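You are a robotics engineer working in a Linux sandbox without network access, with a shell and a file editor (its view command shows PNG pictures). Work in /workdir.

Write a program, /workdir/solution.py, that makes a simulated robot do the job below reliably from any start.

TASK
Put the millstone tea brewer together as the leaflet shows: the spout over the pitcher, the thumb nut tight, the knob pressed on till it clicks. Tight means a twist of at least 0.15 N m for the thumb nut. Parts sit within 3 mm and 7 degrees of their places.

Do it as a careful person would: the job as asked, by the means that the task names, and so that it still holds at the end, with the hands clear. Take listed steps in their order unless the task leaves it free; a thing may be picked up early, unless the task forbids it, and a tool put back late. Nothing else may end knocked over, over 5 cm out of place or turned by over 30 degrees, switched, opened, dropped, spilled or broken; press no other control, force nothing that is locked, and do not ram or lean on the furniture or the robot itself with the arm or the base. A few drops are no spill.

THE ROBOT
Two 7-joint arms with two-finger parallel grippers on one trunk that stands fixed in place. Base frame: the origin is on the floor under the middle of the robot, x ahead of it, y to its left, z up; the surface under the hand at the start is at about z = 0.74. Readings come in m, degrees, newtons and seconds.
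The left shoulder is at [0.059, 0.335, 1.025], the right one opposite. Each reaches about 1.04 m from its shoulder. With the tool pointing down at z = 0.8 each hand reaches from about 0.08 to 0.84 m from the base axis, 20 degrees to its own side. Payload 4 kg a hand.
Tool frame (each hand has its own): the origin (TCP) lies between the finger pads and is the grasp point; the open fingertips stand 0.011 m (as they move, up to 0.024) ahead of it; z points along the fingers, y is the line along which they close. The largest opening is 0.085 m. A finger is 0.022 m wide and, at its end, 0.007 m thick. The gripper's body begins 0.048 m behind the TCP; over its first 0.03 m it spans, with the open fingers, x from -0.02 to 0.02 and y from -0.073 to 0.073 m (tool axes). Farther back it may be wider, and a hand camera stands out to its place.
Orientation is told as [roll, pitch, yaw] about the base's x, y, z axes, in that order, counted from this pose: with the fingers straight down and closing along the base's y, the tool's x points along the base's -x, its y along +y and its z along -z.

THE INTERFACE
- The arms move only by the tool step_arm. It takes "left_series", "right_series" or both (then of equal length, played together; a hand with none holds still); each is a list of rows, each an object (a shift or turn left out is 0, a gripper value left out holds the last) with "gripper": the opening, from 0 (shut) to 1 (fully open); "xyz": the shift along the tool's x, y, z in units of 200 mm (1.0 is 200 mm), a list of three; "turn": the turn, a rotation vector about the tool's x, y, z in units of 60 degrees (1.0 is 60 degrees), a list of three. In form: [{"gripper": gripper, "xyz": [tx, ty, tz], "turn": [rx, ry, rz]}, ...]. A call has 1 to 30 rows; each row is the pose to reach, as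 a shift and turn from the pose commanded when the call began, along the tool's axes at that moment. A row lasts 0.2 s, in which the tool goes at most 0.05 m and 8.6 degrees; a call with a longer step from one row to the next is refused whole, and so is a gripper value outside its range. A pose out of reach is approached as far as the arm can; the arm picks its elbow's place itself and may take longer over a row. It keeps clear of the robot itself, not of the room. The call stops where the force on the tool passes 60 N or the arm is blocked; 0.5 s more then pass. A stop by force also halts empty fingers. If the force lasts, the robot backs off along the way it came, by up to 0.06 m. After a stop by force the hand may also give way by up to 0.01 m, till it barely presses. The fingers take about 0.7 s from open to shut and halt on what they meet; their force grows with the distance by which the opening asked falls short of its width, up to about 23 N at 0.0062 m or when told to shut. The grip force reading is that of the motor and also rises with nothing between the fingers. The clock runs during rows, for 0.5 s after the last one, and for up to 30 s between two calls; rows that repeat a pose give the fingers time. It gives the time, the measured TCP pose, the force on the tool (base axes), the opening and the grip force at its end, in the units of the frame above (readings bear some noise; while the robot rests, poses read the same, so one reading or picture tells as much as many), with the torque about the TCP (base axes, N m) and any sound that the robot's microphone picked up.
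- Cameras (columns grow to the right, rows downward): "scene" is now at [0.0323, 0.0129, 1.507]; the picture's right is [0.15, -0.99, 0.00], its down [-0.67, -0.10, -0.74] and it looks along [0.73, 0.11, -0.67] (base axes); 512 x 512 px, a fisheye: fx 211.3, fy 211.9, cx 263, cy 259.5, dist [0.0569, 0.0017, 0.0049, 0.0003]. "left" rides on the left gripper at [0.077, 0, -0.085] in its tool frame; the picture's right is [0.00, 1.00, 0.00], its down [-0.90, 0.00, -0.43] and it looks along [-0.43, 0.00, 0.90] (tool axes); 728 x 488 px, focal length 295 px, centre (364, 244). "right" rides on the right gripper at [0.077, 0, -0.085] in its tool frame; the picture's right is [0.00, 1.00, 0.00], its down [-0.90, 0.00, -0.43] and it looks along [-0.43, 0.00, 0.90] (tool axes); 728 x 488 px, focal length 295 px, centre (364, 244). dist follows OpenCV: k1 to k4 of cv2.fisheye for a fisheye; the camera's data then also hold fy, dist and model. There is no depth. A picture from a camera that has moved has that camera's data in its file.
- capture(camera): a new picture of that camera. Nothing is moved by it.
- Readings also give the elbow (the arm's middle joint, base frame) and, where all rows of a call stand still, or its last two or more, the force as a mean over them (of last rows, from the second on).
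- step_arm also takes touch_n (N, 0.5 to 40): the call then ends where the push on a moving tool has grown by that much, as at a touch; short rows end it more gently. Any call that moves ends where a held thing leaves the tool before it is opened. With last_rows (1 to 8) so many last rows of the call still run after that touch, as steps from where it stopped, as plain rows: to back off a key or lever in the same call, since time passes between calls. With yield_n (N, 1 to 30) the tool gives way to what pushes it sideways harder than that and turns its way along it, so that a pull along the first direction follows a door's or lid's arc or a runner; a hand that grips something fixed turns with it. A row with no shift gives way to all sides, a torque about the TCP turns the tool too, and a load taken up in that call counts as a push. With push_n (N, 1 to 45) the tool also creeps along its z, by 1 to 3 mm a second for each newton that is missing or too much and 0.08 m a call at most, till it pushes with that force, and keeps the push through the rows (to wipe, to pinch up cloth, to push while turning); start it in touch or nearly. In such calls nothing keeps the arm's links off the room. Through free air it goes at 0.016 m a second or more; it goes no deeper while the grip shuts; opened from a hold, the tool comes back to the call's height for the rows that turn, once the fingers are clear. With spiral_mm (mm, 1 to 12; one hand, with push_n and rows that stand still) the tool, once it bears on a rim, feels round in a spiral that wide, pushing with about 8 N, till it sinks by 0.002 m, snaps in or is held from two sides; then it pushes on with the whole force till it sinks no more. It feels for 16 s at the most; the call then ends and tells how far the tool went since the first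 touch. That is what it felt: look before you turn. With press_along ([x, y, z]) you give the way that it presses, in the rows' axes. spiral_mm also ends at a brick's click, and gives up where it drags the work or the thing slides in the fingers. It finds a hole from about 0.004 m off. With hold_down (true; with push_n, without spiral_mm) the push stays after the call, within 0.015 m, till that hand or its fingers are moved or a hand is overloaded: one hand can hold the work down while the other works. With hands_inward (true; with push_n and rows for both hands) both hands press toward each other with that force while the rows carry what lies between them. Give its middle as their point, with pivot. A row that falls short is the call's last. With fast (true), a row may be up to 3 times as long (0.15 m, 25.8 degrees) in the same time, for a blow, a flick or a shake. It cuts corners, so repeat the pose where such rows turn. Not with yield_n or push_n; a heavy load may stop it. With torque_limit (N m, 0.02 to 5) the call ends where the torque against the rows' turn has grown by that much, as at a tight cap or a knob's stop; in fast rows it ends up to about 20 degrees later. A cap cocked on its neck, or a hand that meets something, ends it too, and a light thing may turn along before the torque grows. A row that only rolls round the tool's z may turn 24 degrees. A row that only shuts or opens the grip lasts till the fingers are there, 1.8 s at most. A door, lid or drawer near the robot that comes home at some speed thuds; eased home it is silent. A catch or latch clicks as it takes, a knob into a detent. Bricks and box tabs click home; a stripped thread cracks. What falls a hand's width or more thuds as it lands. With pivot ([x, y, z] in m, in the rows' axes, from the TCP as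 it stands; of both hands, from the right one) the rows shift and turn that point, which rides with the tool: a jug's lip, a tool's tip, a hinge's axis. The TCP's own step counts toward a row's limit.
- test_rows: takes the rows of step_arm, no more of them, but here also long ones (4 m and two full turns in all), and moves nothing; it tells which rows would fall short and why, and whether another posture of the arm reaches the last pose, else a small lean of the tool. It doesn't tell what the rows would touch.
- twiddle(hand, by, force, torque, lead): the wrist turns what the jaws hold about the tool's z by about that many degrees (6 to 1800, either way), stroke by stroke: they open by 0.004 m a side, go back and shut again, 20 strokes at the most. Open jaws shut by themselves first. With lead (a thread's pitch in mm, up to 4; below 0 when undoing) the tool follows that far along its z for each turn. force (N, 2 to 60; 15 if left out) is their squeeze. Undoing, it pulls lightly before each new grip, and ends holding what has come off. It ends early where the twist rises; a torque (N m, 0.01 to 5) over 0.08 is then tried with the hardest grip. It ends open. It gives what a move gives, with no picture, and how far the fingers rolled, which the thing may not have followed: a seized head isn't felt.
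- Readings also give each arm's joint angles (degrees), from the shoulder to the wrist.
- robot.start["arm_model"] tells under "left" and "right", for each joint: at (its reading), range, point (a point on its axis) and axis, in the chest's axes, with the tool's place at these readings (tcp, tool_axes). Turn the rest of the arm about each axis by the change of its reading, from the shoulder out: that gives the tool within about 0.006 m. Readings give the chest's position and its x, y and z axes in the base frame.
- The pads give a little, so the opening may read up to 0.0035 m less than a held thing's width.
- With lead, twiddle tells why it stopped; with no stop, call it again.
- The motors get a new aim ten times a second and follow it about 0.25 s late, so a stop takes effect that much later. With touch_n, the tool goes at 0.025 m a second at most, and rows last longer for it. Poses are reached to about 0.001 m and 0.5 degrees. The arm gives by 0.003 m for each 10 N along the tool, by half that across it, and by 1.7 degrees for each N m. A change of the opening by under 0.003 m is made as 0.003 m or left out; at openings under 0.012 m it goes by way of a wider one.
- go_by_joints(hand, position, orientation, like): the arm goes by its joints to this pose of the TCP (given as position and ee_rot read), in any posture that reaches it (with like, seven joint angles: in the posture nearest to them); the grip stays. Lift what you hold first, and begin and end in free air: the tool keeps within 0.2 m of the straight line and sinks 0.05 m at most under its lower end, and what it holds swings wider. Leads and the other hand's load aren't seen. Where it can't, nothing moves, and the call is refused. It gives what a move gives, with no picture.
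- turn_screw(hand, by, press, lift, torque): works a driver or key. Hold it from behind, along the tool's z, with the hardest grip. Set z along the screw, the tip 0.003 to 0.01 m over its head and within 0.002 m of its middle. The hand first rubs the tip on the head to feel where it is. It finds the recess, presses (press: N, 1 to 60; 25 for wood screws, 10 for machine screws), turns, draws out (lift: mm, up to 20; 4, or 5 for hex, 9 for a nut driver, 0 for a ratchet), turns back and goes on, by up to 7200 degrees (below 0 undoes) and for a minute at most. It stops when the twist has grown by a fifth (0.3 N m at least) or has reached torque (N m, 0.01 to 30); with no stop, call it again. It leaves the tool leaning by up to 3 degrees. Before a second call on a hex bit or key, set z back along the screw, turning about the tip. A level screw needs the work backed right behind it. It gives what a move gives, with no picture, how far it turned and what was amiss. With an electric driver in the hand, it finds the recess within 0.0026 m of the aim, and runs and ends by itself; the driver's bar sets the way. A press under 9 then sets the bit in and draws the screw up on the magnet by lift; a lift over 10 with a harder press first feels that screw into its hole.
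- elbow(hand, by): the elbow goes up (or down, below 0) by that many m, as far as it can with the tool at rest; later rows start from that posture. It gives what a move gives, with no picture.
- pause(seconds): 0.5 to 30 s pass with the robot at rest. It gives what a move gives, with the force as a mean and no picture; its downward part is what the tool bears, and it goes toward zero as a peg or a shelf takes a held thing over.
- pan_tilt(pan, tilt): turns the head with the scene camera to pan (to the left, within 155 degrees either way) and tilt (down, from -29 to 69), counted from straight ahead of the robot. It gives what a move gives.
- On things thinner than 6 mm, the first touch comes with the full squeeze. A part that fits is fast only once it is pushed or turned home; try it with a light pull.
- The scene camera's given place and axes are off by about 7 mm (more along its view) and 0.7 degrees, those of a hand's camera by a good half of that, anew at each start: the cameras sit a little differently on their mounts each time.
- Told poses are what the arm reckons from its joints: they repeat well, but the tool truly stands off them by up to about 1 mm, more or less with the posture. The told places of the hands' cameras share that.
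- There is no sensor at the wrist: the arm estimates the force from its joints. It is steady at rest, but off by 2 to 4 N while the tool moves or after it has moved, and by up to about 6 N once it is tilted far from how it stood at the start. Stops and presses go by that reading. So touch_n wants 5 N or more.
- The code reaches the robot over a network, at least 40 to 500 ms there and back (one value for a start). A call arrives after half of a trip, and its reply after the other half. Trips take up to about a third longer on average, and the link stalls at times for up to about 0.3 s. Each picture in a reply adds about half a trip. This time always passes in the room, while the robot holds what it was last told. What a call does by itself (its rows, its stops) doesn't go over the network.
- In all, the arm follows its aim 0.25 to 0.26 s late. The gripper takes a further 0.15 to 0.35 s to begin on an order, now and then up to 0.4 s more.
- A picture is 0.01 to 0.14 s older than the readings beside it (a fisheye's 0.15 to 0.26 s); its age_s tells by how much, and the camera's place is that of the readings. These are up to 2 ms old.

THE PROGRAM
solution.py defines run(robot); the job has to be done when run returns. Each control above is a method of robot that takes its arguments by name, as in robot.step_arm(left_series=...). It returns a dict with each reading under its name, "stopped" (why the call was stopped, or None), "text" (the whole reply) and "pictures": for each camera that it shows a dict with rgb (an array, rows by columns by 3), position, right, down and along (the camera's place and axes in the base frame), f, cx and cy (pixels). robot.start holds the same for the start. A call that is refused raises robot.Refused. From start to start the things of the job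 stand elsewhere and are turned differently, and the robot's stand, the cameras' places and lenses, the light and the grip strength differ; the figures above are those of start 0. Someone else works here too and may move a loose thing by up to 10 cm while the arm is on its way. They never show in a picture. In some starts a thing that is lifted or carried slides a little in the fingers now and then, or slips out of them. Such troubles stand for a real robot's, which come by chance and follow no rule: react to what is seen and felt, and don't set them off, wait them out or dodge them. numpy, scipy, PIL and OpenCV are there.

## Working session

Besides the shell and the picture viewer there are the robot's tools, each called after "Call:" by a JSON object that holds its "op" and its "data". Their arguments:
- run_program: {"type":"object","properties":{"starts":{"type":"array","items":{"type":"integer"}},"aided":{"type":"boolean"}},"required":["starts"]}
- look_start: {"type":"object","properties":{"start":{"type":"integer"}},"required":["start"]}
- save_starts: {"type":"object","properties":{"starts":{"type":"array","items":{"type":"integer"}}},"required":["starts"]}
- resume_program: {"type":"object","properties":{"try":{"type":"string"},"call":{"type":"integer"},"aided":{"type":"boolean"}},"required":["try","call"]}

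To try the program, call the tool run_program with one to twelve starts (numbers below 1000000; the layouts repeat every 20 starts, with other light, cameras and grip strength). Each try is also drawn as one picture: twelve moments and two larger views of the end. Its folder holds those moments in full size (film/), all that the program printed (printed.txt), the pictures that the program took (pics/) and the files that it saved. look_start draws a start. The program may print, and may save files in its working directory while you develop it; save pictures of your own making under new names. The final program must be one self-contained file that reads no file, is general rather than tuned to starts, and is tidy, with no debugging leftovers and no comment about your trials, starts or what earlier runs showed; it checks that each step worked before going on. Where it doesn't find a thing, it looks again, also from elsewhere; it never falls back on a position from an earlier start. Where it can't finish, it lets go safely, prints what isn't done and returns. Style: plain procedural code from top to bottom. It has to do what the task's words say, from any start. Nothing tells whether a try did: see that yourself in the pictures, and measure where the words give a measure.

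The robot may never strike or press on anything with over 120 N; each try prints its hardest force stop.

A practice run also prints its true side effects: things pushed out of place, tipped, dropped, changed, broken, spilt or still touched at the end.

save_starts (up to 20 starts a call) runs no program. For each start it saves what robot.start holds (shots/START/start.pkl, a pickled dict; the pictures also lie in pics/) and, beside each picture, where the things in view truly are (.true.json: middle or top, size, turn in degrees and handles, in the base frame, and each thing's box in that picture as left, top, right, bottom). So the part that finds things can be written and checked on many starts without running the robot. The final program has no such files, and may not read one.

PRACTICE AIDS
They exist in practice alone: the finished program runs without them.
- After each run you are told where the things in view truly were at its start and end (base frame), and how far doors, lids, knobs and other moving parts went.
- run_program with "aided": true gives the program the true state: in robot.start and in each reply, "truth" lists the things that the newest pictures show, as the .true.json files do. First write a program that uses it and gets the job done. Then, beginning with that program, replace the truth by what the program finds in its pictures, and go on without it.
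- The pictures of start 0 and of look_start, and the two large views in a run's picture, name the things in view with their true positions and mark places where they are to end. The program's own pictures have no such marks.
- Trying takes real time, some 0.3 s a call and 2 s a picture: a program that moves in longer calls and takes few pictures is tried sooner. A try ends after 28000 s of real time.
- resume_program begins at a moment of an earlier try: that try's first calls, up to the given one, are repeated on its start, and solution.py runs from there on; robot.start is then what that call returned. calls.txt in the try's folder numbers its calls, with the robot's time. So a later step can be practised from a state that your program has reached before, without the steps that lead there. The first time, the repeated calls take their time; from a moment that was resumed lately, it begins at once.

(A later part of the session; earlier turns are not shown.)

```bash
cd /workdir && cat src/60_handle.py
```

```text
# ---------------------------------------------------------------- choosing grasps

PLAY, LEAST_PLAY, LIFT = 18.0, 6.0, 16.0

# Where on the pads a part may be held: how far to the side of their middle, and how far behind their tips.
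HOLDS = [(0, 10), (0, 4), (3, 3), (-3, 3), (7.5, 4), (-7.5, 4), (8.5, 1.5), (-8.5, 1.5)]


def obstacles_at_turn_of(name):
    """What the hand will have to keep off once all earlier parts are in place."""
    things = dict(WORLD["things"])
    for earlier in PARTS[:PARTS.index(name)]:
        things[earlier] = seat_of(earlier, things)
    return obstacles(things, name)


def straight_grasps(name):
    """Tool poses, in the part's frame, by which it is taken along its axis."""
    fit = FITS[name]
    z, wall = fit["tips"] + reach_of_tips(fit["width"]), fit.get("wall", 0)
    options = [pose(yaw=yaw) @ upright(0, y, z, 0) for yaw in range(0, 360, 10) for y in {-wall, wall}]
    return [g for g in options if abs(g[0, 1]) <= np.cos(np.radians(fit.get("shun", 0))) + 1e-6 or g[0, 3] < -1]


def leaning_grasps(name, where):
    """Tool poses, in the part's frame, that lean any way with the fingers closing across its axis; and their risks."""
    fit, heading = FITS[name], np.degrees(np.arctan2(where[1, 2], where[0, 2]))
    lying, options = 6 < tilt_of(where) < 174, []
    for (x, bite), z, yaw, lean, spin in product(HOLDS, fit["girths"], range(0, 360, 180 if lying else 20),
                                                 range(-66, 67, 11), (0, 12, -12, 25, -25) if lying else [0]):
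        pads = pose(*apply(where, [0, 0, z]), heading + yaw, lean) @ DOWN
        tool = pads @ pose(x, 0, bite - reach_of_tips(fit["width"]))
        risk = 11 + abs(x) + 24 / bite + abs(spin) / 2 + abs(z - fit["girths"][0]) / 4
        options.append((pose(yaw=spin) @ inverse(where) @ tool, risk))
    shut, ajar = hand_boxes(fit["width"]), hand_boxes(fit["width"] + 7)
    return [(grasp, risk) for grasp, risk in options
            if lowest(where @ grasp, shut) > TABLE and clearance(grasp, ajar, SHAPES[name]["cloud"]) > 1.5]


def merit(hand, tool, width, cloud):
    """How well the hand can work at this pose; -inf where it can't."""
    boxes, wound = hand_boxes(width), abs(winding(hand, tool))
    spare = min(spare_reach(hand, tool), spare_reach(hand, backed(tool, 70)))
    if spare < 0 or wound > 160 or lowest(tool, boxes) < TABLE - 0.4:
        return -np.inf
    cloud = cloud[cloud[:, 2] > lowest(tool, boxes)]
    room = clearance(tool, boxes, cloud)
    if room < 1.5 or any(clearance(m, boxes, cloud) < 1 for m in (raised(tool, LIFT), backed(tool, 40))):
        return -np.inf
    return min(room, 20) + min(room, 8) + min(spare, 50) / 4 - max(0, wound - 120) / 4


def favour(hand, tool):
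    """A bonus for the hand that is at work, and a penalty for a grasp like one that has been tried in vain."""
    tries = sum(other == hand and np.abs(offset(tool, tried)).max() < 25 for other, tried in WORLD["tried"])
    return 3 * (hand == WORLD["working"]) + 6 * (hand in WORLD["calibrated"]) - 12 * tries


def plan_mounting(name):
    """The best hand and grasp for taking the part to its seat, and the turn at which it goes there; or None."""
    where, cloud, width = WORLD["things"][name], obstacles(WORLD["things"], name), FITS[name]["width"]
    best, best_score, known = None, -np.inf, {}
    for hand, grasp in product(HANDS, straight_grasps(name)):
        taking = favour(hand, where @ grasp) + merit(hand, where @ grasp, width + PLAY, cloud)
        for yaw in range(0, 360, SHAPES[name]["period"] or 10) if taking > -np.inf else ():
            tool = seat_of(name) @ pose(yaw=yaw) @ grasp
            key = hand, tuple(np.round(tool, 2).ravel())
            if key not in known:
                known[key] = merit(hand, tool, width + 10, cloud) - abs(winding(hand, tool)) / 100
            score = taking + known[key] - abs(winding(hand, tool) - winding(hand, where @ grasp)) / 40
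            if score > best_score:
                best, best_score = (hand, grasp, pose(yaw=yaw)), score
    return best


def footings(name, grasp):
    """The ways in which a part held so can be let go on the table: upright, on its side, upside down."""
    places = []
    for tilt, drop in (0, 1.5), (85, 7), (-85, 7), (180, 1.5):
        attitude = nudged(pose(), np.r_[0, 0, 0, tilt * unit(grasp[:3, 1] * [1, 1, 0])])
        foot = apply(attitude, SHAPES[name]["hull"])[:, 2].min()
        fingers = lowest(attitude @ grasp, hand_boxes(FITS[name]["width"]))
        if tilt_of(attitude @ grasp) > 105 and foot - fingers < drop:
            places.append(pose(*-middle_of(name, attitude)[:2, 3], TABLE - min(foot, fingers)) @ attitude)
    return places


def flatness(tool):
    """A penalty for fingers that lean by more than 45 degrees."""
    return 0.6 * max(0, 135 - tilt_of(tool))


def plan_moving(name):
    """The best hand and grasp for moving the part to a free spot and righting it; or None."""
    where, cloud, width = WORLD["things"][name], obstacles(WORLD["things"], name), FITS[name]["width"]
    options = [(grasp @ pose(x=x), tilt_of(where) / 4 + 2.5 * abs(x))
               for x in (0, 4, -4, 8, -8) for grasp in straight_grasps(name) if x == 0 or "wall" not in FITS[name]]
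    best, best_score = None, -np.inf
    for hand, (grasp, risk) in product(HANDS, options + leaning_grasps(name, where)):
        tool = where @ grasp
        score = favour(hand, tool) + merit(hand, tool, width + LEAST_PLAY, cloud) - risk - flatness(tool)
        if score > best_score:
            score -= min((tilt_of(place) / 2 + flatness(place @ grasp) for place in footings(name, grasp)),
                         default=np.inf)
            if score > best_score:
                best, best_score = (hand, grasp), score
    return best


def is_in_the_way(name):
    """Whether a loose part lies on the base, or will be hard to get at once the earlier parts are in place."""
    where, cloud = WORLD["things"][name], obstacles_at_turn_of(name)
    x, y, _ = apply(inverse(WORLD["things"]["base"]) @ where, SHAPES[name]["hull"]).T
    if np.any((np.abs(x) < 106) & (np.abs(y) < 46)):
        return True
    return tilt_of(where) > 6 or all(merit(hand, where @ grasp, FITS[name]["width"] + PLAY, cloud) < 20
                                     for hand, grasp in product(HANDS, straight_grasps(name)))


# ---------------------------------------------------------------- taking parts

def view_from_above(hand, hover, opening=None):
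    """A view with the camera nearly over what lies under the hover pose, if the hand can stand there."""
    tools = (raised(hover @ pose(x=-back), lift) for back in (60, 40, 20, 0) for lift in range(0, 120, 15))
    return look_from(hand, tools, opening)


def view_from_hover(hand, hover, opening=None):
    """A view from the hover pose, or from as much higher as it takes to be clear."""
    views = look_from(hand, (raised(hover, lift) for lift in range(0, 100, 10)), opening)
    if not views:
        travel(hand, hover, opening)
    return views or [look(hand)]


def relocate(views, name):
    """Measures a thing anew near its last place. False if it isn't there."""
    things = WORLD["things"]
    was, period, lying = things[name], SHAPES[name]["period"], tilt_of(things[name]) > 6
    where = search(views, name, [was], level_grid(4, 0.8), things)
    guesses = turns_within(where, 10 if period and not lying else 0, 2.5)
    slack = (5, 5, 0.2, 0.01, 0.01, 3 if period or lying else 0.01)
    where = with_lip_found(views, name, best_fit(views, name, guesses, slack, things, reaches=(2.5, 1.5)))
    dbg('relocate', name, where, support(views, name, where, things), offset(was, where)[[0,1,5]], te(name, where))
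    if support(views, name, where, things) < 0.35 or is_gone(views[-1], name, where):
        return False
    things[name] = at_height(where, was[2, 3])
    return True


def fit_in_hand(view, name, grip, reaches=(3, 2, 1.5)):
    """The pose in the fingers that fits the picture best, near the given one."""
    tool = view["tool"]
    if "wall" in FITS[name]:
        guesses, slack = [tool @ pose(yaw=a) @ grip for a in (0, -2, 2, -4, 4)], (5, 5, 5, 5, 15, 10)
    elif "boxes" in SHAPES[name]:
        guesses, slack = turns_within(tool @ grip, 9, 3), (4, 4, 4, 5, 15, 5)
    else:
        guesses, slack = [tool @ grip], (3, 1, 3, 1, 15, 3 if SHAPES[name]["period"] else 0.01)
    return inverse(tool) @ best_fit([view], name, guesses, slack, {}, axes=tool[:3, :3], reaches=reaches)


def depth_of_grasp(tool, name):
    """How far the fingers reach below the top of the part."""
    top = apply(WORLD["things"][name], SHAPES[name]["hull"])[:, 2].max()
    return top - lowest(tool, finger_boxes(FITS[name]["width"]))


def opening_for(tool, name):
    """How wide the fingers can be open round the part without nearing its neighbours."""
    cloud, width = obstacles(WORLD["things"], name), FITS[name]["width"]
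    boxes = hand_boxes(width)
    return width + np.clip(1.2 * clearance(tool, boxes, cloud[cloud[:, 2] > lowest(tool, boxes)]), LEAST_PLAY, PLAY)


def reach_for(hand, name, grasp):
    """Looks at the part from close by and lowers the open fingers round it."""
    things = WORLD["things"]
    if hand not in WORLD["calibrated"]:
        tour(hand)
    tool = things[name] @ grasp
    depth, opening = depth_of_grasp(tool, name), opening_for(tool, name)
    WORLD["tried"].append((hand, tool))
    hover = upright(*backed(tool, depth + 18)[:3, 3], yaw_of(tool))
    views = view_from_above(hand, at_height(hover, max(hover[2, 3], TABLE + 130)), opening)
    expect_no_change(views)
    views += view_from_hover(hand, backed(tool, depth + 18), opening)
    expect_no_change(views[-1:])
    if not relocate(views, name):
        lose(name)
        raise Trouble(f"the {name} is not where it was")
    if np.linalg.norm(offset(tool, things[name] @ grasp)[3:]) > 20:
        raise Trouble(f"the {name} is not turned as it was")
    tool = things[name] @ grasp
    move(hand, backed(tool, depth + 8), 15)
    if move(hand, backed(tool, 4), 5, touch_n=8)["stopped"]:
        raise Trouble(f"the fingers met something beside the {name}")
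    move(hand, tool, 2)
    if tool_of(hand)[2, 3] > tool[2, 3] + 0.5:
        move(hand, tool, 2)
    if np.abs(offset(tool_of(hand), tool)).max() > 3:
        raise Trouble(f"the {hand} hand does not get to the {name}")


def pick(hand, name, grasp):
    """Takes the part, notes how it sits in the fingers and lifts it a little."""
    things, fit = WORLD["things"], FITS[name]
    reach_for(hand, name, grasp)
    tool = things[name] @ grasp
    set_opening(hand, 0)
    if abs(width_of(hand) - fit["width"]) > 3.5:
        lose(name, fallen=True)
        raise Trouble(f"the fingers did not close on the {name}")
    view = look(hand)
    across = view["tool"][:3, 1]
    centred = pose(*across * offset(tool, view["tool"])[:3].dot(across)) @ things.pop(name)
    slack = (1, 1, 0.05, 0.05, 0.05, 2 if SHAPES[name]["period"] else 0.01)
    grip = inverse(view["tool"]) @ refine([view], name, centred, slack, {}, reaches=(3, 2))
    seen = fit_in_hand(view, name, grip)
    WORLD["load"][hand] = dict(name=name, grip=seen if "wall" in fit else grip, seen=seen, width=width_of(hand),
                               exact=exactness([view], name, view["tool"] @ seen, {}))
    dbg('grip', name, width_of(hand), offset(inverse(grasp), grip), offset(grip, seen), WORLD["load"][hand]["exact"], tool)
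    if move(hand, raised(tool_of(hand), LIFT), 8)["stopped"]:
        raise Trouble(f"the {name} did not come up with the hand")


def slid_grips(view, name, grip):
    """The likeliest poses to which the part may have slid or swung between the pads."""
    tool = view["tool"]
    pivot = tool @ pose(*apply(grip, [0, 0, FITS[name]["girths"][0]])) if FITS[name]["girths"] else tool
    swings = [*product((0, -5, 5, -10, 10), (0, -3, 3, -6, 6)), *product((-16, 16, -24, 24, -33, 33, -43, 43), [0])]
    shifts = np.array([x * tool[:3, 0] + z * tool[:3, 2] for x in range(-6, 7) for z in np.arange(-4, 18, 0.5)])
    swung = [pivot @ pose(pitch=pitch, roll=roll) @ inverse(pivot) @ tool @ grip for pitch, roll in swings]
    guesses = [search([view], name, [guess], shifts, {}, 0.2) for guess in swung]
    guesses.sort(key=lambda guess: -support([view], name, guess, {}))
    return [fit_in_hand(view, name, inverse(tool) @ guess, (6, 4, 2, 1.5)) for guess in guesses[:10]]


def check_grip(hand, view):
    """Takes note if the part has slid in the fingers. One that has swung far has to be taken anew."""
    load, tool = WORLD["load"][hand], view["tool"]
    name, before = load["name"], load["seen"]

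    def exact(grip):
        return exactness([view], name, tool @ grip, {})

    seen = fit_in_hand(view, name, before)
    if exact(seen) < 0.8 * load["exact"]:
        slid = max(slid_grips(view, name, before), key=exact)
        dbg('SLIDE?', offset(before, slid), exact(slid), exact(seen))
        if exact(slid) > exact(seen) + 0.11:
            seen = slid
    then, now = (project(view, apply(tool @ grip, SHAPES[name]["hull"])) for grip in (before, seen))
    dbg('check', name, width_of(hand), offset(before, seen), np.linalg.norm(now - then, axis=1).max(), exact(before), exact(seen), te(name, tool @ load['grip']))
    if "wall" in FITS[name] or np.linalg.norm(now - then, axis=1).max() > 2.0:
        load.update(grip=seen @ inverse(before) @ load["grip"], seen=seen)
    if np.linalg.norm(offset(before, seen)[3:]) > 14:
        raise Trouble(f"the {name} has swung in the fingers")
```

```bash
cd /workdir && cat src/30_find.py
```

```text
# ---------------------------------------------------------------- finding things

STANDING, LOOSE = (5, 5, 0.2, 0.05, 0.05, 10), (8, 8, 8, 20, 20, 20)
CELL = 70.0
WORK_AREA = (150, 850, -450, 600)
LEAFLET_LEAN, LEAFLET_RULES, LEAFLET_LENGTH = 17.3, (13, 100, 187, 275), 306

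# The level circles (radius, height) by which each part is first picked out.
RINGS = {
    "pillar": [(20.5, 72), (20.9, 11)], "pitcher": [(24.7, 48), (25, 6)], "cup": [(23.5, 27)],
    "bed": [(45.4, 20), (41.9, 20)], "washer": [(14.5, 3), (3.4, 5)], "nut": [(12.9, 11), (3.2, 13)],
    "bowl": [(29.8, 62), (24.7, 61)], "basket": [(28.2, 36), (21, 37)], "lid": [(29, 14)],
    "handle": [(7.2, 47), (6.7, 15)], "knob": [(10, 13)],
}


def plan_edges(views, points):
    """The mean edge field of the views, redrawn from above on a level grid of points."""
    total, count = 0, 0.5
    for view in views:
        pixels = project(view, points)
        free = cv2.erode(sample(view["free"], pixels), np.ones((5, 5)))
        field = edge_field(cv2.GaussianBlur(sample(view["image"], pixels), (0, 0), 0.7))
        total = total + free * field / (np.abs(field) + 2 * sample(view["faint"], pixels) ** 2 + 1e-6)
        count = count + free
    return (total / count).astype(np.complex64)


def with_lip_found(views, name, where):
    """The pose turned so that the part's lip, if it has one, lies where the rim's edges slant to a point."""
    if "lip" not in SHAPES[name] or tilt_of(where) > 10:
        return where
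    points = plan_points((-30, 30, -30, 30), SHAPES[name]["height"], 0.5)
    spots = points @ [1, 1j, 0]
    slant = (plan_edges(views, apply(where, points)) * np.exp(-2j * np.angle(spots))).imag

    def score(yaw):
        off = wrap(np.angle(spots, deg=True) - yaw)
        rim = (np.abs(np.abs(spots) - LIP_RADIUS - lip_bulge(off)) < 2.3) & (np.abs(off) < LIP_SPREAD)
        return (slant * np.tanh(off / 3) * (1 - (off / LIP_SPREAD) ** 2))[rim].sum()

    return where @ pose(yaw=max(sorted(range(-180, 180), key=abs), key=score))


def match_edges(field, edges, step):
    """How well level edges (points and tangents) agree with the field, for each place of their origin."""
    half = int(np.abs(edges[:, :2]).max() / step) + 2
    kernel = np.zeros((2 * half + 1, 2 * half + 1), np.complex64)
    col, row = np.round(edges[:, :2] / step).astype(int).T + half
    np.add.at(kernel, (row, col), -(edges[:, 3] + 1j * edges[:, 4]) ** 2 / len(edges))
    return sum(cv2.filter2D(part(field).copy(), -1, part(kernel).copy(), borderType=cv2.BORDER_CONSTANT)
               for part in (np.real, np.imag))


def peaks(score, count):
    rows, cols = np.nonzero(score >= cv2.dilate(score, np.ones((11, 11))))
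    order = np.argsort(-score[rows, cols])[:count]
    return list(zip(rows[order], cols[order]))


def ramp(value, none, full):
    return np.clip((value - none) / (full - none), 0, 1)


def likeness(view, pixels, colour):
    """How well the pixels fit a kind of colour, from 0 to 1, judged against the table's white."""
    r, g, b = np.moveaxis(np.log((sample(view["rgb"], pixels) + 6) / (view["white"] + 6)), -1, 0)
    tint = np.maximum(np.maximum(r, g), b) - np.minimum(np.minimum(r, g), b)
    if colour == "wood":
        return ramp(r - g, 0.1, 0.22) * ramp((r - g) - (g - b), -0.15, 0)
    if colour == "brass":
        return ramp(g - b, 0.15, 0.3) * ramp((g - b) - (r - g), -0.05, 0.08) * ramp(r - g, -0.05, 0.03)
    if colour == "vivid":
        return ramp(tint, 0.25, 0.45)
    shade = {"dark": ramp(g, -0.3, -0.55), "grey": ramp(g, -1.5, -1.0), "white": ramp(g, -0.7, -0.35)}[colour]
    return ramp(tint, 0.45, 0.28) * shade


def plan_colour(views, points, colour):
    """The share of the views in which each point has that kind of colour."""
    total, count = 0, 0.1
    for view in views:
        pixels = project(view, points)
        free = sample(view["free"], pixels)
        total, count = total + free * likeness(view, pixels, colour), count + free
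    return (total / count).astype(np.float32)


def colour_fit(views, name, where):
    hull = SHAPES[name]["hull"][::7]
    points = apply(where, hull + 0.25 * (hull.mean(0) - hull))
    return plan_colour(views, points[None], SHAPES[name]["colour"]).mean()


def belief(views, name, where, others):
    """How sure it is that the thing stands there: about 0.7 where it does, under 0.3 where it doesn't."""
    return support(views, name, where, others) * ramp(colour_fit(views, name, where), 0.05, 0.5)


def turns_of(name, where, step):
    return [where @ pose(yaw=a) for a in np.arange(0, max(SHAPES[name]["period"], 1), step)]


def find_slab(views, name, area):
    """The best pose for the base or the holder, and the belief in it."""
    x0, x1, y0, y1, _, top = SHAPES[name]["boxes"][0]
    points = plan_points(area, TABLE + top, 3.0)
    field = plan_edges(views, points)
    tint = cv2.blur(plan_colour(views, points, SHAPES[name]["colour"]), (9, 9))
    rim = np.array([(x0, y0, 0), (x1, y0, 0), (x1, y1, 0), (x0, y1, 0)], float)
    yaws, scores = np.arange(0, 180, 3.0), []
    for yaw in yaws:
        c = apply(pose(yaw=yaw), rim)
        scores.append(tint * match_edges(field, np.vstack([line(c[k - 1], c[k]) for k in range(4)]), 3.0))
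    found = []
    for cell in peaks(np.max(scores, 0), 3):
        for flip in range(0, SHAPES[name]["period"], 180):
            guess = pose(*points[cell][:2], TABLE, yaws[np.argmax([s[cell] for s in scores])] + flip)
            fits = [refine([view], name, guess, STANDING, {}, reaches=(7, 4, 2)) for view in views]
            found.append((guess, np.mean(sorted(belief([v], name, f, {}) for v, f in zip(views, fits))[-2:])))
    return max(found, key=lambda item: item[1])


def find_leaflet(views, base):
    """The leaflet's plane, from its ruled lines: a pose at its foot with x pointing into it and z up its face."""
    fields = [cv2.GaussianBlur(v["field"][..., None].view(np.float32) * v["free"][..., None], (0, 0), 1.5)
              for v in views]
    rules = np.array([(0, y, z) for z in LEAFLET_RULES for y in np.linspace(-160, 160, 24)])
    best, best_score = None, -1.0
    for yaw in np.arange(-80, 80.1, 1.0):
        facing = pose(*base[:3, 3], yaw)
        planes = [facing @ pose(x=x, pitch=LEAFLET_LEAN) for x in np.arange(70, 300, 3.0)]
        points, total, count = np.array([apply(plane, rules) for plane in planes]), 0, 40
        for view, field in zip(views, fields):
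            pixels = project(view, points)
            along = unit(project(view, points + facing[:3, 1]) - pixels) @ [1, -1j]
            paper = likeness(view, project(view, points - 6 * planes[0][:3, 2]), "white")
            total = total - (paper * (sample(field, pixels) @ [1, 1j] * along ** 2).real).sum(1)
            count = count + sample(view["free"], pixels).sum(1)
        if (total / count).max() > best_score:
            best, best_score = planes[(total / count).argmax()], (total / count).max()
    return best, best_score


def resting_heights(name, x, y):
    """The heights at which a loose part may rest there."""
    things, heights = WORLD["things"], [TABLE]
    u, v, _ = apply(inverse(things["base"]), [x, y, TABLE])
    if abs(u) < 110 and abs(v) < 50:
        sunk = any(np.hypot(u - centre, v) < radius + 2 - SHAPES[name]["radius"]
                   for centre, radius, *_ in SHAPES["base"]["bores"])
        heights = [TABLE + (14 if sunk else 18)]
    if "holder" in things and in_box(*apply(inverse(things["holder"]), [x, y, TABLE + 1]), SHAPES["holder"]["bounds"]):
        heights = [TABLE + 18, TABLE + 26]
    return heights


def candidates(views, name, area, others):
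    """Places in the area where the part may stand upright, each with the belief in it."""
    found = []
    for level in (0, 16, 26) if SHAPES[name]["radius"] < 15 else (0, 17):
        score = 0
        for radius, z in RINGS[name]:
            points = plan_points(area, TABLE + level + z, 2.0)
            tint = cv2.blur(plan_colour(views, points, SHAPES[name]["colour"]), (7, 7))
            score = score + match_edges(plan_edges(views, points), circle(radius, 0), 2.0) * tint
        cells = [c for c in peaks(score, 30)
                 if any(abs(z - TABLE - level) < 4 for z in resting_heights(name, *points[c][:2]))]
        for cell in cells[:5]:
            z = min(resting_heights(name, *points[cell][:2]), key=lambda h: abs(h - TABLE - level))
            found.append((score[cell], pose(*points[cell][:2], z)))
    found.sort(key=lambda item: -item[0])
    fits = []
    for score, guess in found[:5]:
        if score > 0.5 * found[0][0]:
            where = search(views, name, [guess], level_grid(4, 1), others)
            where = search(views, name, turns_of(name, where, 6), np.zeros((1, 3)), {})
            where = with_lip_found(views, name, refine(views, name, where, STANDING, others, reaches=(2.5, 1.5)))
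            fits.append((where, belief(views, name, where, others)))
    return fits


def overlaps(name, where, things):
    return any(apart(where, place) < RINGS[name][0][0] + RINGS[other][0][0] - 4
               for other, place in things.items() if other != name and other in RINGS)


def find_parts(views, names, area):
    """Enters those of the named parts that the views show, the surest first."""
    things = WORLD["things"]
    for name in names:
        things.pop(name, None)
    found = [(sure, name, where) for name in names for where, sure in candidates(views, name, area, things)]
    for sure, name, where in sorted(found, key=lambda item: -item[0]):
        if sure > 0.4 and name not in things and not overlaps(name, where, things):
            things[name] = where


def obstacles(things, without=None):
    """Points on everything that the hand has to keep off."""
    clouds = [apply(where, SHAPES[name]["cloud"]) for name, where in things.items() if name != without]
    return np.vstack(clouds + WORLD["scenery"])


def unexplained(view, things, softness):
    """The view with a softened field of those edges that the known things don't account for."""
    known = np.zeros(view["free"].shape, np.uint8)
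    for name, where in things.items():
        col, row = np.round(project(view, outline(view, name, where, things)[0])).astype(int).T
        known[row, col] = 1
    field = (view["field"] * view["free"] * (1 - cv2.dilate(known, np.ones((3, 3)))))[..., None].view(np.float32)
    field = cv2.GaussianBlur(field, (0, 0), softness) - 0.6 * cv2.GaussianBlur(field, (0, 0), 10)
    return dict(view, field=field.view(np.complex64)[..., 0])


def attitudes(name, step):
    """The ways a part may lie, each with its middle at the origin and its lip, spout or lug to the side."""
    return [pose(yaw=yaw, roll=tilt) @ pose(z=-SHAPES[name]["height"] / 2) for tilt in range(0, 181, step)
            for yaw in np.linspace(0, 360, int(360 / step * np.sin(np.radians(tilt))) + 1, endpoint=False)]


def is_sunk(name, where, things, play):
    """Whether a part at that pose would reach into the table or into other things by more than the play."""
    points = apply(where, SHAPES[name]["hull"][::5])
    points += play * unit(points.mean(0) - points) + [0, 0, play / 2]
    return points[:, 2].min() < TABLE or any(in_solid(SHAPES[other], apply(inverse(place), points)).mean() > 0.04
                                             for other, place in things.items() if apart(where, place) < 170)


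def sightings(views, name, centre, top):
    """Scores and poses for a part with its middle in the cell round the centre, resting no higher than top."""
    middles = centre + cube_grid(CELL / 2, 2.5)[None]
    views = [v for v in views if np.linalg.norm(camera_of(v)[:3, 3] - centre) < 450
             and sample(v["free"], project(v, middles)).mean() > 0.3]
    if len(views) < 2:
        return []
    tint = plan_colour(views, middles, SHAPES[name]["colour"])
    middles = middles[(tint > 0.3) & (apply(inverse(WORLD["leaflet"]), middles)[..., 0] < -6)]
    window, found = plan_points((-120, 121, -120, 121), 0, 2.0)[..., :2], []
    fields = [sample(v["field"], project(v, centre) + window) for v in views]
    for attitude in attitudes(name, 15):
        foot = middles[:, 2] + apply(attitude, SHAPES[name]["hull"])[:, 2].min()
        spots, score = middles[(foot > TABLE - 5) & (foot < top + 4)], 0
        if len(spots):
            for view, field in zip(views, fields):
                points, normals = outline(view, name, pose(*centre) @ attitude, None)
                tangents = np.sqrt(balanced(normals))[:, None] * normals @ [[0, 0, 1], [0, -1, 0]]
                match = match_edges(field, np.c_[project(view, points) - project(view, centre), tangents], 2.0)
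                score = score + sample(match, (project(view, spots[None]) - project(view, centre)) / 2 + 60)[0]
            found.append((score.max() / (len(views) + 0.5), pose(*spots[score.argmax()]) @ attitude))
    found.sort(key=lambda item: -item[0])
    return [item for item in found[:30] if not is_sunk(name, item[1], WORLD["things"], 5)][:10]


def settled(name, where):
    """The pose near by in which the part rests on a level surface, if there is one; else the pose as it is."""
    middle, hinge = middle_of(name, where), unit(np.cross([0, 0, 1], where[:3, 2]))
    tilts = np.round(tilt_of(where)) - tilt_of(where) + np.arange(-7, 7.1, 0.5)
    poses = [nudged(middle, np.r_[0, 0, 0, tilt * hinge]) @ inverse(middle) @ where for tilt in tilts]
    feet = [apply(m, SHAPES[name]["hull"])[:, 2].min() for m in poses]
    best = np.argmax(feet)
    for level in TABLE, *resting_heights(name, *middle[:2, 3]):
        if 0 < best < len(tilts) - 1 and abs(feet[best] - level) < 2.2:
            return raised(poses[best], level - feet[best])
    return where


def tumbled_poses(views, name, middle):
    """Of all the ways a part may lie with its middle about there, those that fit best."""
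    things = WORLD["things"]
    poses = [search(views, name, [pose(*middle) @ turn], cube_grid(5, 2), {}) for turn in attitudes(name, 14)]
    return sorted(poses, key=lambda where: exactness(views, name, where, things))[-12:]


def find_fallen(views, name, area, sure):
    """Enters a part that may lie in any way and on anything, if the views show it."""
    things, found, height = WORLD["things"], [], SHAPES[name]["height"]
    things.pop(name, None)
    strange, cloud = [unexplained(view, things, max(1.2, RINGS[name][0][0] / 14)) for view in views], obstacles(things)
    for x, y, _ in plan_points(area, 0, CELL).reshape(-1, 3) + CELL / 2:
        near = (np.abs(cloud[:, :2] - [x, y]).max(1) < CELL / 2 + 25) & (cloud[:, 2] < TABLE + 175)
        top = cloud[near, 2].max(initial=TABLE)
        for z in np.arange(TABLE, top + 30, CELL):
            found += sightings(strange, name, np.array([x, y, z + CELL / 2]), top)
    if not found:
        return

    def worth(where):
        if is_sunk(name, where, things, 3) or np.any(np.linalg.norm(WORLD["clutter"] - where[:3, 3], axis=1) < 20):
            return 0.0
        return exactness(views, name, where, things) * ramp(belief(strange, name, where, things), 0.05, 0.25)

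    def best_of(guesses):
        fits = [refine(views, name, guess, LOOSE, things, reaches=r) for guess in guesses for r in ((5, 3), (2, 1.5))]
        fits.sort(key=worth)
        spun = [search(views, name, turns_of(name, fit, 4), np.zeros((1, 3)), things, 0.2) for fit in fits[-8:]]
        return max(spun + [refine(views, name, guess, LOOSE, things) for guess in spun], key=worth)

    guesses, middles = [guess for _, guess in sorted(found, key=lambda item: -item[0])[:30]], []
    for middle in (middle_of(name, guess)[:3, 3] for guess in guesses):
        if all(np.linalg.norm(middle - other) > 20 for other in middles):
            middles.append(middle)
    where = best_of(guesses + [guess for middle in middles[:3] for guess in tumbled_poses(views, name, middle)])
    where = best_of([where] + [turned_over(name, where @ pose(z=z)) for z in range(-21, 22, 3)])
    dbg('fallen', name, where, worth(where), belief(strange, name, where, things))
    if worth(where) > sure:
        if "ends_alike" in SHAPES[name] and tilt_of(where) > 90:
            where = turned_over(name, where)
        x, y, z = middle_of(name, where)[:3, 3]
        level = refine(views, name, pose(x, y, z - height / 2, yaw_of(where)), (5, 5, 5, 0.05, 0.05, 10), things)
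        things[name] = settled(name, level if tilt_of(where) < 25 and worth(level) > 0.88 * worth(where) else where)


def seat_of(name, things=None):
    """Where a part belongs. The base sets which way the parts face; the handle goes where the bowl's lug is."""
    things, on = things or WORLD["things"], FITS[name]["on"]
    return pose(*things[on][:3, 3], yaw_of(things["bowl" if name == "handle" else "base"])) @ FITS[name]["seat"]


def misfit(views, name):
    """How a part truly sits, as a step from its seat; None if it isn't seen there."""
    things, period, seat = WORLD["things"], SHAPES[name]["period"], seat_of(name)
    heights = {3, 6, FITS[name]["depth"], FITS[name].get("proud", 0)}
    guesses = turns_within(seat, 12.5 * bool(period), 2.5) + [raised(seat, z) for z in heights]
    found = best_fit(views, name, guesses, (5, 5, 3, 3, 3, 5 if period else 0.01), things, reaches=(4, 2.5, 1.5))
    found = with_lip_found(views, name, found)
    dbg('inspect', name, offset(seat, found), support(views, name, found, things), te(name, found))
    return (seat, offset(seat, found)) if support(views, name, found, things) > 0.4 else (seat, None)


def is_seated(miss, proud=0.0, leeway=1.0):
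    if miss is None:
        return False
    x, y, z, roll, pitch, yaw = miss / leeway
    return np.hypot(x, y) < 2.7 and -2.7 < z < proud + 2.7 and np.hypot(roll, pitch) < 4.5 and abs(yaw) < 5.5
```

```bash
cd /workdir && cat src/40_motion.py src/50_survey.py
```

```text
# ---------------------------------------------------------------- moving the arms

DOWN = np.diag([-1.0, 1.0, -1.0, 1.0])
SIDE = {"left": 1, "right": -1}
FULL_OPENING = 85.0
HIGH = 1090.0
UPPER_ARM, FOREARM, WRIST_LENGTH, ARM_REACH = 421.0, 314.0, 310.0, 724.0
WRIST_MIDDLE = 173.0


class Trouble(Exception):
    """A step did not work."""


class Stuck(Exception):
    """The job can't be finished."""


def call(control, **arguments):
    """Runs one of the robot's controls and keeps its readings."""
    try:
        reply = getattr(WORLD["robot"], control)(**arguments)
    except WORLD["robot"].Refused as refusal:
        raise Trouble(f"{control} was refused: {refusal}") from refusal
    if "left_position" in reply:
        WORLD["last"] = reply
    if "snap" in reply["text"] or "click" in reply["text"]:
        WORLD["clicked"] = True
    return reply


def tool_of(hand):
    roll, pitch, yaw = WORLD["last"][hand + "_ee_rot"]
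    return pose(*1000 * np.array(WORLD["last"][hand + "_position"]), yaw, pitch, roll) @ DOWN


def width_of(hand):
    return 1000 * WORLD["last"][hand + "_grip_width"]


def held_pose(hand):
    return tool_of(hand) @ WORLD["load"][hand]["grip"]


def lose(name, fallen=False):
    """Notes that a part has to be looked for, and whether it may have tumbled."""
    WORLD["lost"][name] = WORLD["things"].pop(name), fallen


def note_fall(hand):
    name = WORLD["load"][hand]["name"]
    WORLD["lost"][name] = held_pose(hand), True
    del WORLD["load"][hand]


def upright(x, y, z, yaw):
    """The tool pose with the fingers straight down."""
    return pose(x, y, z, yaw) @ DOWN


def look(hand):
    call("pause", seconds=0.5)
    picture = call("capture", camera=hand)["pictures"][hand]
    return make_view(picture, hand, tool_of(hand), width_of(hand), WORLD["load"].get(hand))


def row_for(start, goal):
    shift, turn = offset(start, goal).reshape(2, 3) @ start[:3, :3]
    return {"xyz": (shift / 200).tolist(), "turn": (turn / 60).tolist()}


def follow(hand, poses, openings=None, **options):
    """Moves through the poses, one a row. Returns the last reply; a stop ends the way."""
    for first in range(0, len(poses), 24):
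        start = tool_of(hand)
        rows = [row_for(start, goal) for goal in poses[first:first + 24]]
        for row, width in zip(rows, (openings or [])[first:]):
            row["gripper"], WORLD["shut"][hand] = min(width / FULL_OPENING, 1.0), width == 0
        reply = call("step_arm", **{hand + "_series": rows}, **options)
        load = WORLD["load"].get(hand)
        if load and ("left the tool" in reply["text"] or width_of(hand) < 0.7 * load["width"]):
            note_fall(hand)
            raise Trouble(f"the {load['name']} slipped from the fingers")
        if reply["stopped"] or "out of reach" in reply["text"]:
            break
    return reply


def in_reach(hand, poses):
    """Whether the arm, from its present posture, can go through the poses."""
    rows = [row_for(tool_of(hand), goal) for goal in poses[::-max(3, len(poses) // 25 + 1)][::-1]]
    for before, row in zip(rows, rows[1:]):
        turn = np.array(row["turn"])
        if np.linalg.norm(turn - before["turn"]) > 3:
            row["turn"] = (turn - 6 * unit(turn)).tolist()
    return "fall short" not in call("test_rows", **{hand + "_series": rows})["text"]


def between(start, goal, step=30.0, yaw_turn=None):
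    """Poses from start to goal, at most step mm and 7 degrees apart, turning about the vertical by yaw_turn."""
    yaw_turn = wrap(yaw_of(goal) - yaw_of(start)) if yaw_turn is None else yaw_turn
    spin = np.r_[np.zeros(5), yaw_turn]
    rest = offset(start, nudged(goal, -spin))
    count = int(max(np.linalg.norm(rest[:3]) / step, (abs(yaw_turn) + np.linalg.norm(rest[3:])) / 7)) + 1
    return [nudged(nudged(start, rest * k / count), spin * k / count) for k in range(1, count + 1)]


def move(hand, goal, step=30.0, **options):
    return follow(hand, between(tool_of(hand), goal, step), **options)


def set_opening(hand, width):
    return follow(hand, [tool_of(hand)] * 2, [width] * 2)


def shoulder_of(hand):
    return np.array([59.0, 335.0 * SIDE[hand], 1025.0])


def to_wrist(hand, tool):
    return apply(tool, [0, 0, -WRIST_LENGTH]) - shoulder_of(hand)


def bearing_of(hand, tool):
    x, y, _ = to_wrist(hand, tool)
    return np.degrees(np.arctan2(y, x))


def arm_for(hand, tool):
    """The directions of the upper arm and the forearm at this tool pose, with the elbow up."""
    way = to_wrist(hand, tool)
    span, ahead = np.linalg.norm(way), unit(way)
    cosine = np.clip((span ** 2 + UPPER_ARM ** 2 - FOREARM ** 2) / (2 * span * UPPER_ARM), -0.999, 0.999)
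    upper = cosine * ahead + np.sqrt(1 - cosine ** 2) * unit([0, 0, 1] - ahead[2] * ahead)
    return upper, unit(way - UPPER_ARM * upper)


def winding(hand, tool):
    """How far the wrist is wound from the middle of its range at this tool pose."""
    x, y, _ = arm_for(hand, tool)[1] @ tool[:3, :3]
    return wrap(np.degrees(np.arctan2(-y, -x)) - WRIST_MIDDLE * SIDE[hand])


def winding_now(hand):
    by_joint = -SIDE[hand] * WORLD["last"][hand + "_joint angles"][6]
    return by_joint + wrap(winding(hand, tool_of(hand)) - by_joint)


def yaw_for(hand, x, y, wound):
    """The yaw at which the left wrist is wound that far over the point, or the right one as its mirror image."""
    return bearing_of(hand, upright(x, y, HIGH, 0)) + (WRIST_MIDDLE + wound) * SIDE[hand]


def spare_reach(hand, tool):
    """By how many mm the tool pose lies within reach, with the wrist neither straight nor overbent, the elbow ahead."""
    way, (upper, fore) = to_wrist(hand, tool), arm_for(hand, tool)
    span, inward = np.linalg.norm(way), unit(fore * (fore @ upper) - upper)
    bend = np.degrees(np.arctan2(inward @ tool[:3, 2], fore @ tool[:3, 2]))
    rise = np.degrees(np.arctan2(upper[2], upper @ unit(way * [1, 1, 0])))
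    return min(ARM_REACH - span, 3 * (span - 240), 4 * (bend - 3), 5 * (108 - bend), 3 * (95 - rise))


def clearance(tool, boxes, cloud):
    """The least distance between boxes that ride with the tool and a cloud of points, up to 50 mm."""
    boxes, points = np.array(boxes, float), apply(inverse(tool), cloud)
    low, high = boxes[:, 0::2], boxes[:, 1::2]
    points = points[np.all((points > low.min(0) - 50) & (points < high.max(0) + 50), axis=1), None]
    gaps = np.maximum(low - points, points - high)
    return (np.linalg.norm(np.maximum(gaps, 0), axis=2) + np.minimum(gaps.max(2), 0)).min(initial=50.0)


def lowest(tool, boxes):
    return tool[2, 3] + (np.reshape(boxes, (-1, 3, 2)) * tool[2, :3, None]).min(2).sum(1).min()


def hand_boxes(width, load=None):
    boxes = finger_boxes(width) + PALM_BOXES + WRIST_BOXES
    if load:
        points = apply(load["grip"], SHAPES[load["name"]]["hull"])
        boxes.append(np.c_[points.min(0), points.max(0)].ravel())
    return boxes


def can_stand(hand, tool, boxes, cloud, margin=13.0):
    return (spare_reach(hand, tool) > margin - 15 and lowest(tool, boxes) > TABLE + margin
            and clearance(tool, boxes, cloud) > margin)


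def tracks(hand, goal, step):
    """Ways to the goal as seen from above: straight, or with the turn made on the spot, ever nearer to the robot."""
    start = tool_of(hand)
    turn = winding(hand, goal) + bearing_of(hand, goal) - winding_now(hand) - bearing_of(hand, start)
    turn += wrap(yaw_of(goal) - yaw_of(start) - turn)
    yield [start] + between(start, goal, step, turn)
    for back in (0, 70, 140):
        via = (start[:3, 3] + goal[:3, 3]) / 2 - back * WORLD["facing"][:3, 0]
        a, b = (pose(*(via - m[:3, 3])) @ m for m in (start, goal))
        yield [start] + between(start, a, step) + between(a, b, step, turn) + between(b, goal, step)


def heights_along(hand, track, boxes, cloud, margin):
    """Heights that clear everything along a track, rising first and sinking last. A load is kept low."""
    ends, needed = (track[0][2, 3], track[-1][2, 3]), []
    for tool in track:
        levels = np.arange(min(ends) if hand in WORLD["load"] else tool[2, 3], max(HIGH, *ends) + 20, 8)
        levels = [*levels, *np.arange(levels[0], min(ends), -8)]
        needed.append(next((z for z in levels if can_stand(hand, at_height(tool, z), boxes, cloud, margin)), np.inf))
    needed = np.max([needed, [ends[0]] + needed[:-1], needed[1:] + [ends[1]]], axis=0)
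    return np.minimum(np.maximum.accumulate(needed), np.maximum.accumulate(needed[::-1])[::-1])


def route(hand, goal, boxes):
    """The lowest clear way to the goal that the arm can follow, or None."""
    cloud, step = obstacles(WORLD["things"]), 20.0 if hand in WORLD["load"] else 35.0
    for margin in (12, 4):
        options = [(heights_along(hand, track, boxes, cloud, margin), track) for track in tracks(hand, goal, step)]
        for heights, track in sorted(options, key=lambda option: option[0].max() + 3 * len(option[1])):
            if heights.max() < np.inf:
                stops = [track[0], *map(at_height, track, heights), goal]
                way = [m for a, b in zip(stops, stops[1:]) if np.abs(offset(a, b)).max() > 0.01
                       for m in between(a, b, 1.3 * step)] or [goal]
                if in_reach(hand, way):
                    return way
    return None


def backed(tool, rise):
    """The tool pose drawn back along the fingers till it has risen that much; more steeply if they lie flat."""
    return at_height(tool @ pose(z=rise / min(tool[2, 2], -0.5)), tool[2, 3] + rise)


def back_out(hand):
    """Draws a leaning hand back till nothing hangs over it or its load."""
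    tool, cloud = tool_of(hand), obstacles(WORLD["things"])
    boxes = hand_boxes(width_of(hand), WORLD["load"].get(hand))
    for rise in range(0, 130, 10):
        if all(clearance(raised(backed(tool, rise), z), boxes, cloud) > 5 for z in range(10, 160, 10)):
            break
    if rise and tilt_of(tool) < 172:
        move(hand, backed(tool, rise), 8)


def fly(hand, goal, opening=None):
    """Takes the hand and its load to the goal, setting its opening on the way. False if there is no clear way."""
    back_out(hand)
    width = max(width_of(hand), 0)
    boxes = hand_boxes(width, WORLD["load"].get(hand)) + finger_boxes(width if opening is None else opening)
    way = route(hand, goal, boxes)
    if way is None:
        return False
    early = sum(apart(m, tool_of(hand)) < 0.01 for m in way[:-1])
    reply = follow(hand, way, None if opening is None else [width] * early + [opening] * (len(way) - early))
    if reply["stopped"] or np.abs(offset(tool_of(hand), goal)).max() > 6:
        raise Trouble(f"the {hand} hand did not arrive: {reply['stopped'] or 'out of reach'}")
    return True


def regain_posture(hand):
    """Takes an arm that finds no way on high over the table, and there into the posture in which it began."""
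    home = upright(330, 250 * SIDE[hand], HIGH, 40 * SIDE[hand])
    move(hand, at_height(tool_of(hand), HIGH))
    if tool_of(hand)[2, 3] > HIGH - 80:
        move(hand, pose(*offset(tool_of(hand), home)[:3]) @ tool_of(hand))
        call("go_by_joints", hand=hand, position=(home[:3, 3] / 1000).tolist(), orientation=[0, 0, yaw_of(home)],
             like=WORLD["robot"].start[hand + "_joint angles"])


def rest_poses(hand):
    """Tool poses beside the robot, those well clear of the wall first."""
    poses = [pose(*shoulder_of(hand)[:2], yaw=bearing * SIDE[hand]) @ upright(out, 0, z, 60 * SIDE[hand])
             for out, z, bearing in [(320, 960, 60), (300, 950, 80), (400, 1000, 50)]]
    return sorted(poses, key=lambda tool: -clearance(tool, hand_boxes(FULL_OPENING), obstacles({})))


def make_room(hand):
    """Only one hand is over the table at a time: the other goes to rest at its side."""
    other = WORLD["working"]
    if other not in (hand, None) and not any(fly(other, tool) for tool in rest_poses(other)):
        regain_posture(other)
        if not any(fly(other, tool) for tool in rest_poses(other)):
            raise Trouble(f"the {other} hand can't make room")
    WORLD["working"] = hand


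def try_travel(hand, goal, opening=None):
    make_room(hand)
    return fly(hand, goal, opening)


def travel(hand, goal, opening=None):
    if not try_travel(hand, goal, opening):
        regain_posture(hand)
        raise Trouble(f"the {hand} hand has no clear way")


def viewpoint(point, height, yaw, behind=30.0):
    """The tool pose, that high over a point, whose camera stands that far short of the point."""
    return upright(*point[:2], point[2] + height, yaw) @ pose(x=behind - 77)


def look_from(hand, tools, opening=None, margin=13.0):
    """The view from the first of these tool poses that the hand can get to, in a list; empty if there is none."""
    boxes, cloud = hand_boxes(opening or width_of(hand), WORLD["load"].get(hand)), obstacles(WORLD["things"])
    for tool in islice((t for t in tools if can_stand(hand, t, boxes, cloud, margin)), 0, 9, 4):
        if try_travel(hand, tool, opening):
            return [look(hand)]
    return []


# ---------------------------------------------------------------- looking over the table

PARTS = ("pillar", "pitcher", "cup", "bed", "washer", "nut", "bowl", "basket", "lid", "handle", "knob")


def area_round(where, reach):
    x, y = where[:2, 3]
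    return max(x - reach, WORK_AREA[0]), min(x + reach, WORK_AREA[1]), y - reach, y + reach


def loose_parts():
    held = [load["name"] for load in WORLD["load"].values()]
    return [name for name in PARTS if name not in WORLD["done"] + held]


def find_base():
    """Looks down from above the leaflet's top till the base and the leaflet's plane are found."""
    views = []
    for hand in HANDS:
        move(hand, at_height(tool_of(hand), HIGH - 20))
    for spots in ([("right", 450, -250), ("left", 450, 200), ("left", 400, 0)],
                  [("left", 330, 100), ("left", 520, 300), ("left", 400, 420), ("right", 480, -50)]):
        for hand, x, y in spots:
            travel(hand, upright(x, y, HIGH, yaw_for(hand, x, y, -150)))
            views.append(look(hand))
        base, sure = find_slab(views, "base", WORK_AREA)
        if sure > 0.45:
            break
    else:
        raise Trouble("the base is not in sight")
    leaflet, _ = find_leaflet(views, base)
    face = [(-4, y, z) for y in np.arange(-700, 500, 10) for z in np.linspace(0, LEAFLET_LENGTH + 6, 30)]
    wall = [(10, y, z) for y in np.arange(-1000, 1000, 40) for z in np.arange(-280, 480, 40)]
    WORLD["scenery"] += [apply(leaflet, face), apply(leaflet @ pose(z=LEAFLET_LENGTH, pitch=-LEAFLET_LEAN), wall)]
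    WORLD.update(leaflet=leaflet, facing=pose(*base[:3, 3], yaw_of(leaflet)))
    WORLD["things"]["base"] = base
    return views


def look_over(hand, spots, height=190.0):
    """A view of each spot (a point, and how far the wrist is wound), or from as near to it as the arm gets."""
    views = []
    for spot, wound in spots:
        inward = unit(np.array([380 - spot[0], 100 * SIDE[hand] - spot[1], 0]))
        points = [spot + pull * inward for pull in range(0, 300, 20)]
        tools = (viewpoint(point, height + lift, yaw_for(hand, *point[:2], wound), behind=60)
                 for point in points for lift in (0, 40, 80))
        views += look_from(hand, tools, FULL_OPENING, 25)
    return views


def look_round(hand, where, height):
    """Views of one place from four sides, beginning with the nearer end of the wrist's range."""
    windings = (-140, -55, 30, 115)[::1 if winding_now(hand) * SIDE[hand] < 0 else -1]
    return look_over(hand, [(where[:3, 3], wound) for wound in windings], height)


def tour(hand):
    """Views of the base and what stands round it, from several sides. A camera's first tour calibrates it."""
    stops = (-60, 180, -150), (-60, 0, -145), (-60, -220, -110), (-30, -220, -30), (-70, -60, 45), (-50, 120, 100)
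    views = look_over(hand, [(apply(WORLD["facing"], [x, y * SIDE[hand], 0]), wound) for x, y, wound in stops])
    if hand not in WORLD["calibrated"]:
        calibrate(hand, views, WORLD["things"])
        WORLD["calibrated"].add(hand)
    return views


def note_clutter(views):
    """Adds the coloured boxes that are no part of the brewer to what the hands keep off."""
    points = plan_points(area_round(WORLD["facing"], 560), TABLE + 30, 8.0)
    points = points[plan_colour(views, points, "vivid") > 0.6]
    for name, where in WORLD["things"].items():
        points = points[np.linalg.norm(points[:, :2] - where[:2, 3], axis=1) > SHAPES[name]["radius"] + 30]
    WORLD["scenery"] += [points + [0, 0, 14], points - [0, 0, 10]]
    WORLD["clutter"] = points


def survey():
    """Finds the base, the leaflet, the holder and the parts, and calibrates the left camera on them."""
    things, high_views = WORLD["things"], find_base()
    views = tour("left") + [view for view in high_views if view["hand"] == "left"]
    area = area_round(things["base"], 400)
    holder, sure = find_slab(views, "holder", area)
    if sure > 0.45:
        things["holder"] = refine(views, "holder", holder, STANDING, {})
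    find_parts(views, PARTS, area)
    calibrate("left", views, things)
    missing = [name for name in PARTS if name not in things]
    if missing:
        find_parts(views + tour("right"), missing, area_round(things["base"], 480))
    note_clutter(views + [view for view in high_views if view["hand"] == "right"])
    spread = cv2.convexHull(np.float32([where[:2, 3] for where in things.values()]))
    WORLD["spots"] = [p for p in plan_points(area, TABLE, 15.0).reshape(-1, 3)
                      if cv2.pointPolygonTest(spread, tuple(p[:2]), False) > 0]


def is_gone(view, name, where):
    """Whether the view should show the thing there, and doesn't."""
    things = WORLD["things"]
    if len(outline(view, name, where, things)[0]) < 80 or apart(where, camera_of(view)) > 300:
        return False
    return support([view], name, search([view], name, [where], level_grid(3, 1.5), things), things) < 0.2


def note_changes(views):
    """Loses the loose parts that most of the views miss, and tells which."""
    things = WORLD["things"]
    gone = [name for name in loose_parts()
            if name in things and sum(is_gone(view, name, things[name]) for view in views) > len(views) / 3]
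    for name in gone:
        lose(name)
    return gone


def expect_no_change(views):
    gone = note_changes(views)
    if gone:
        raise Trouble(f"the {gone[0]} is not where it was")


def find_in_seat(views, name):
    """Enters a part that has dropped right into its seat. False if it hasn't."""
    if FITS[name]["on"] in ["base"] + WORLD["done"]:
        seat, miss = misfit(views, name)
        if miss is not None and belief(views, name, nudged(seat, miss), WORLD["things"]) > 0.55:
            WORLD["things"][name] = nudged(seat, miss)
    return name in WORLD["things"]


def confirm(hand, name):
    """Looks from close by how a part lies that may have tumbled. False if it isn't there after all."""
    middle = middle_of(name, WORLD["things"][name])
    find_fallen(look_round(hand, middle, 115), name, area_round(middle, CELL / 2 - 1), 0.3)
    return name in WORLD["things"]


def seek(name):
    """Looks for a part round its last place, then over the whole table, with one hand and then the other."""
    things, views = WORLD["things"], []
    was, fallen = WORLD["lost"].pop(name, (WORLD["facing"], False))
    near, far = sorted(HANDS, key=lambda hand: hand != WORLD["working"])
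    for hand, everywhere in (near, False), (near, True), (far, True):
        views += tour(hand) if everywhere else look_round(hand, at_height(was, TABLE), 215)
        area = area_round(things["base"], 450) if everywhere else area_round(was, 174)
        note_changes(views)
        if fallen and find_in_seat(views, name):
            break
        find_parts(views, [name], area)
        if name in things and (not fallen or confirm(hand, name)):
            break
        find_fallen(views, name, area, 0.25)
        if name in things and confirm(hand, name):
            break
    if name == "nut" and name in things and things[name][:3, 2] @ was[:3, 2] < -0.2:
        things[name] = turned_over(name, things[name])


def follow_base():
    """Finds the base anew, and with it the parts that are mounted on it."""
    things, views = WORLD["things"], tour(WORLD["working"])
    found, _ = find_slab(views, "base", area_round(things["base"], 280))
    found = found @ pose(yaw=180 * (abs(wrap(yaw_of(found) - yaw_of(things["base"]))) > 90))
    found = refine(views, "base", found, STANDING, {}, reaches=(6, 4, 2, 1.5))
    moved = {name: found @ inverse(things["base"]) @ things[name] for name in ["base"] + WORLD["done"]}
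    if support(views, "base", found, moved) > 0.45:
        things.update(moved)
    note_changes(views)


def find_what_moved(needed):
    if WORLD.pop("base moved", False):
        follow_base()
    if needed not in WORLD["things"]:
        seek(needed)
    for name in list(WORLD["lost"]):
        seek(name)
    if needed not in WORLD["things"]:
        raise Stuck(f"the {needed} is nowhere in sight")


def begin(robot):
    for shape in SHAPES.values():
        prepare_shape(shape)
    WORLD.update(robot=robot, last=robot.start, mount={hand: np.eye(4) for hand in HANDS}, calibrated=set(),
                 things={}, lost={}, load={}, scenery=[np.zeros((0, 3))], facing=np.eye(4), working=None, done=[],
                 shut=dict.fromkeys(HANDS, False))
```

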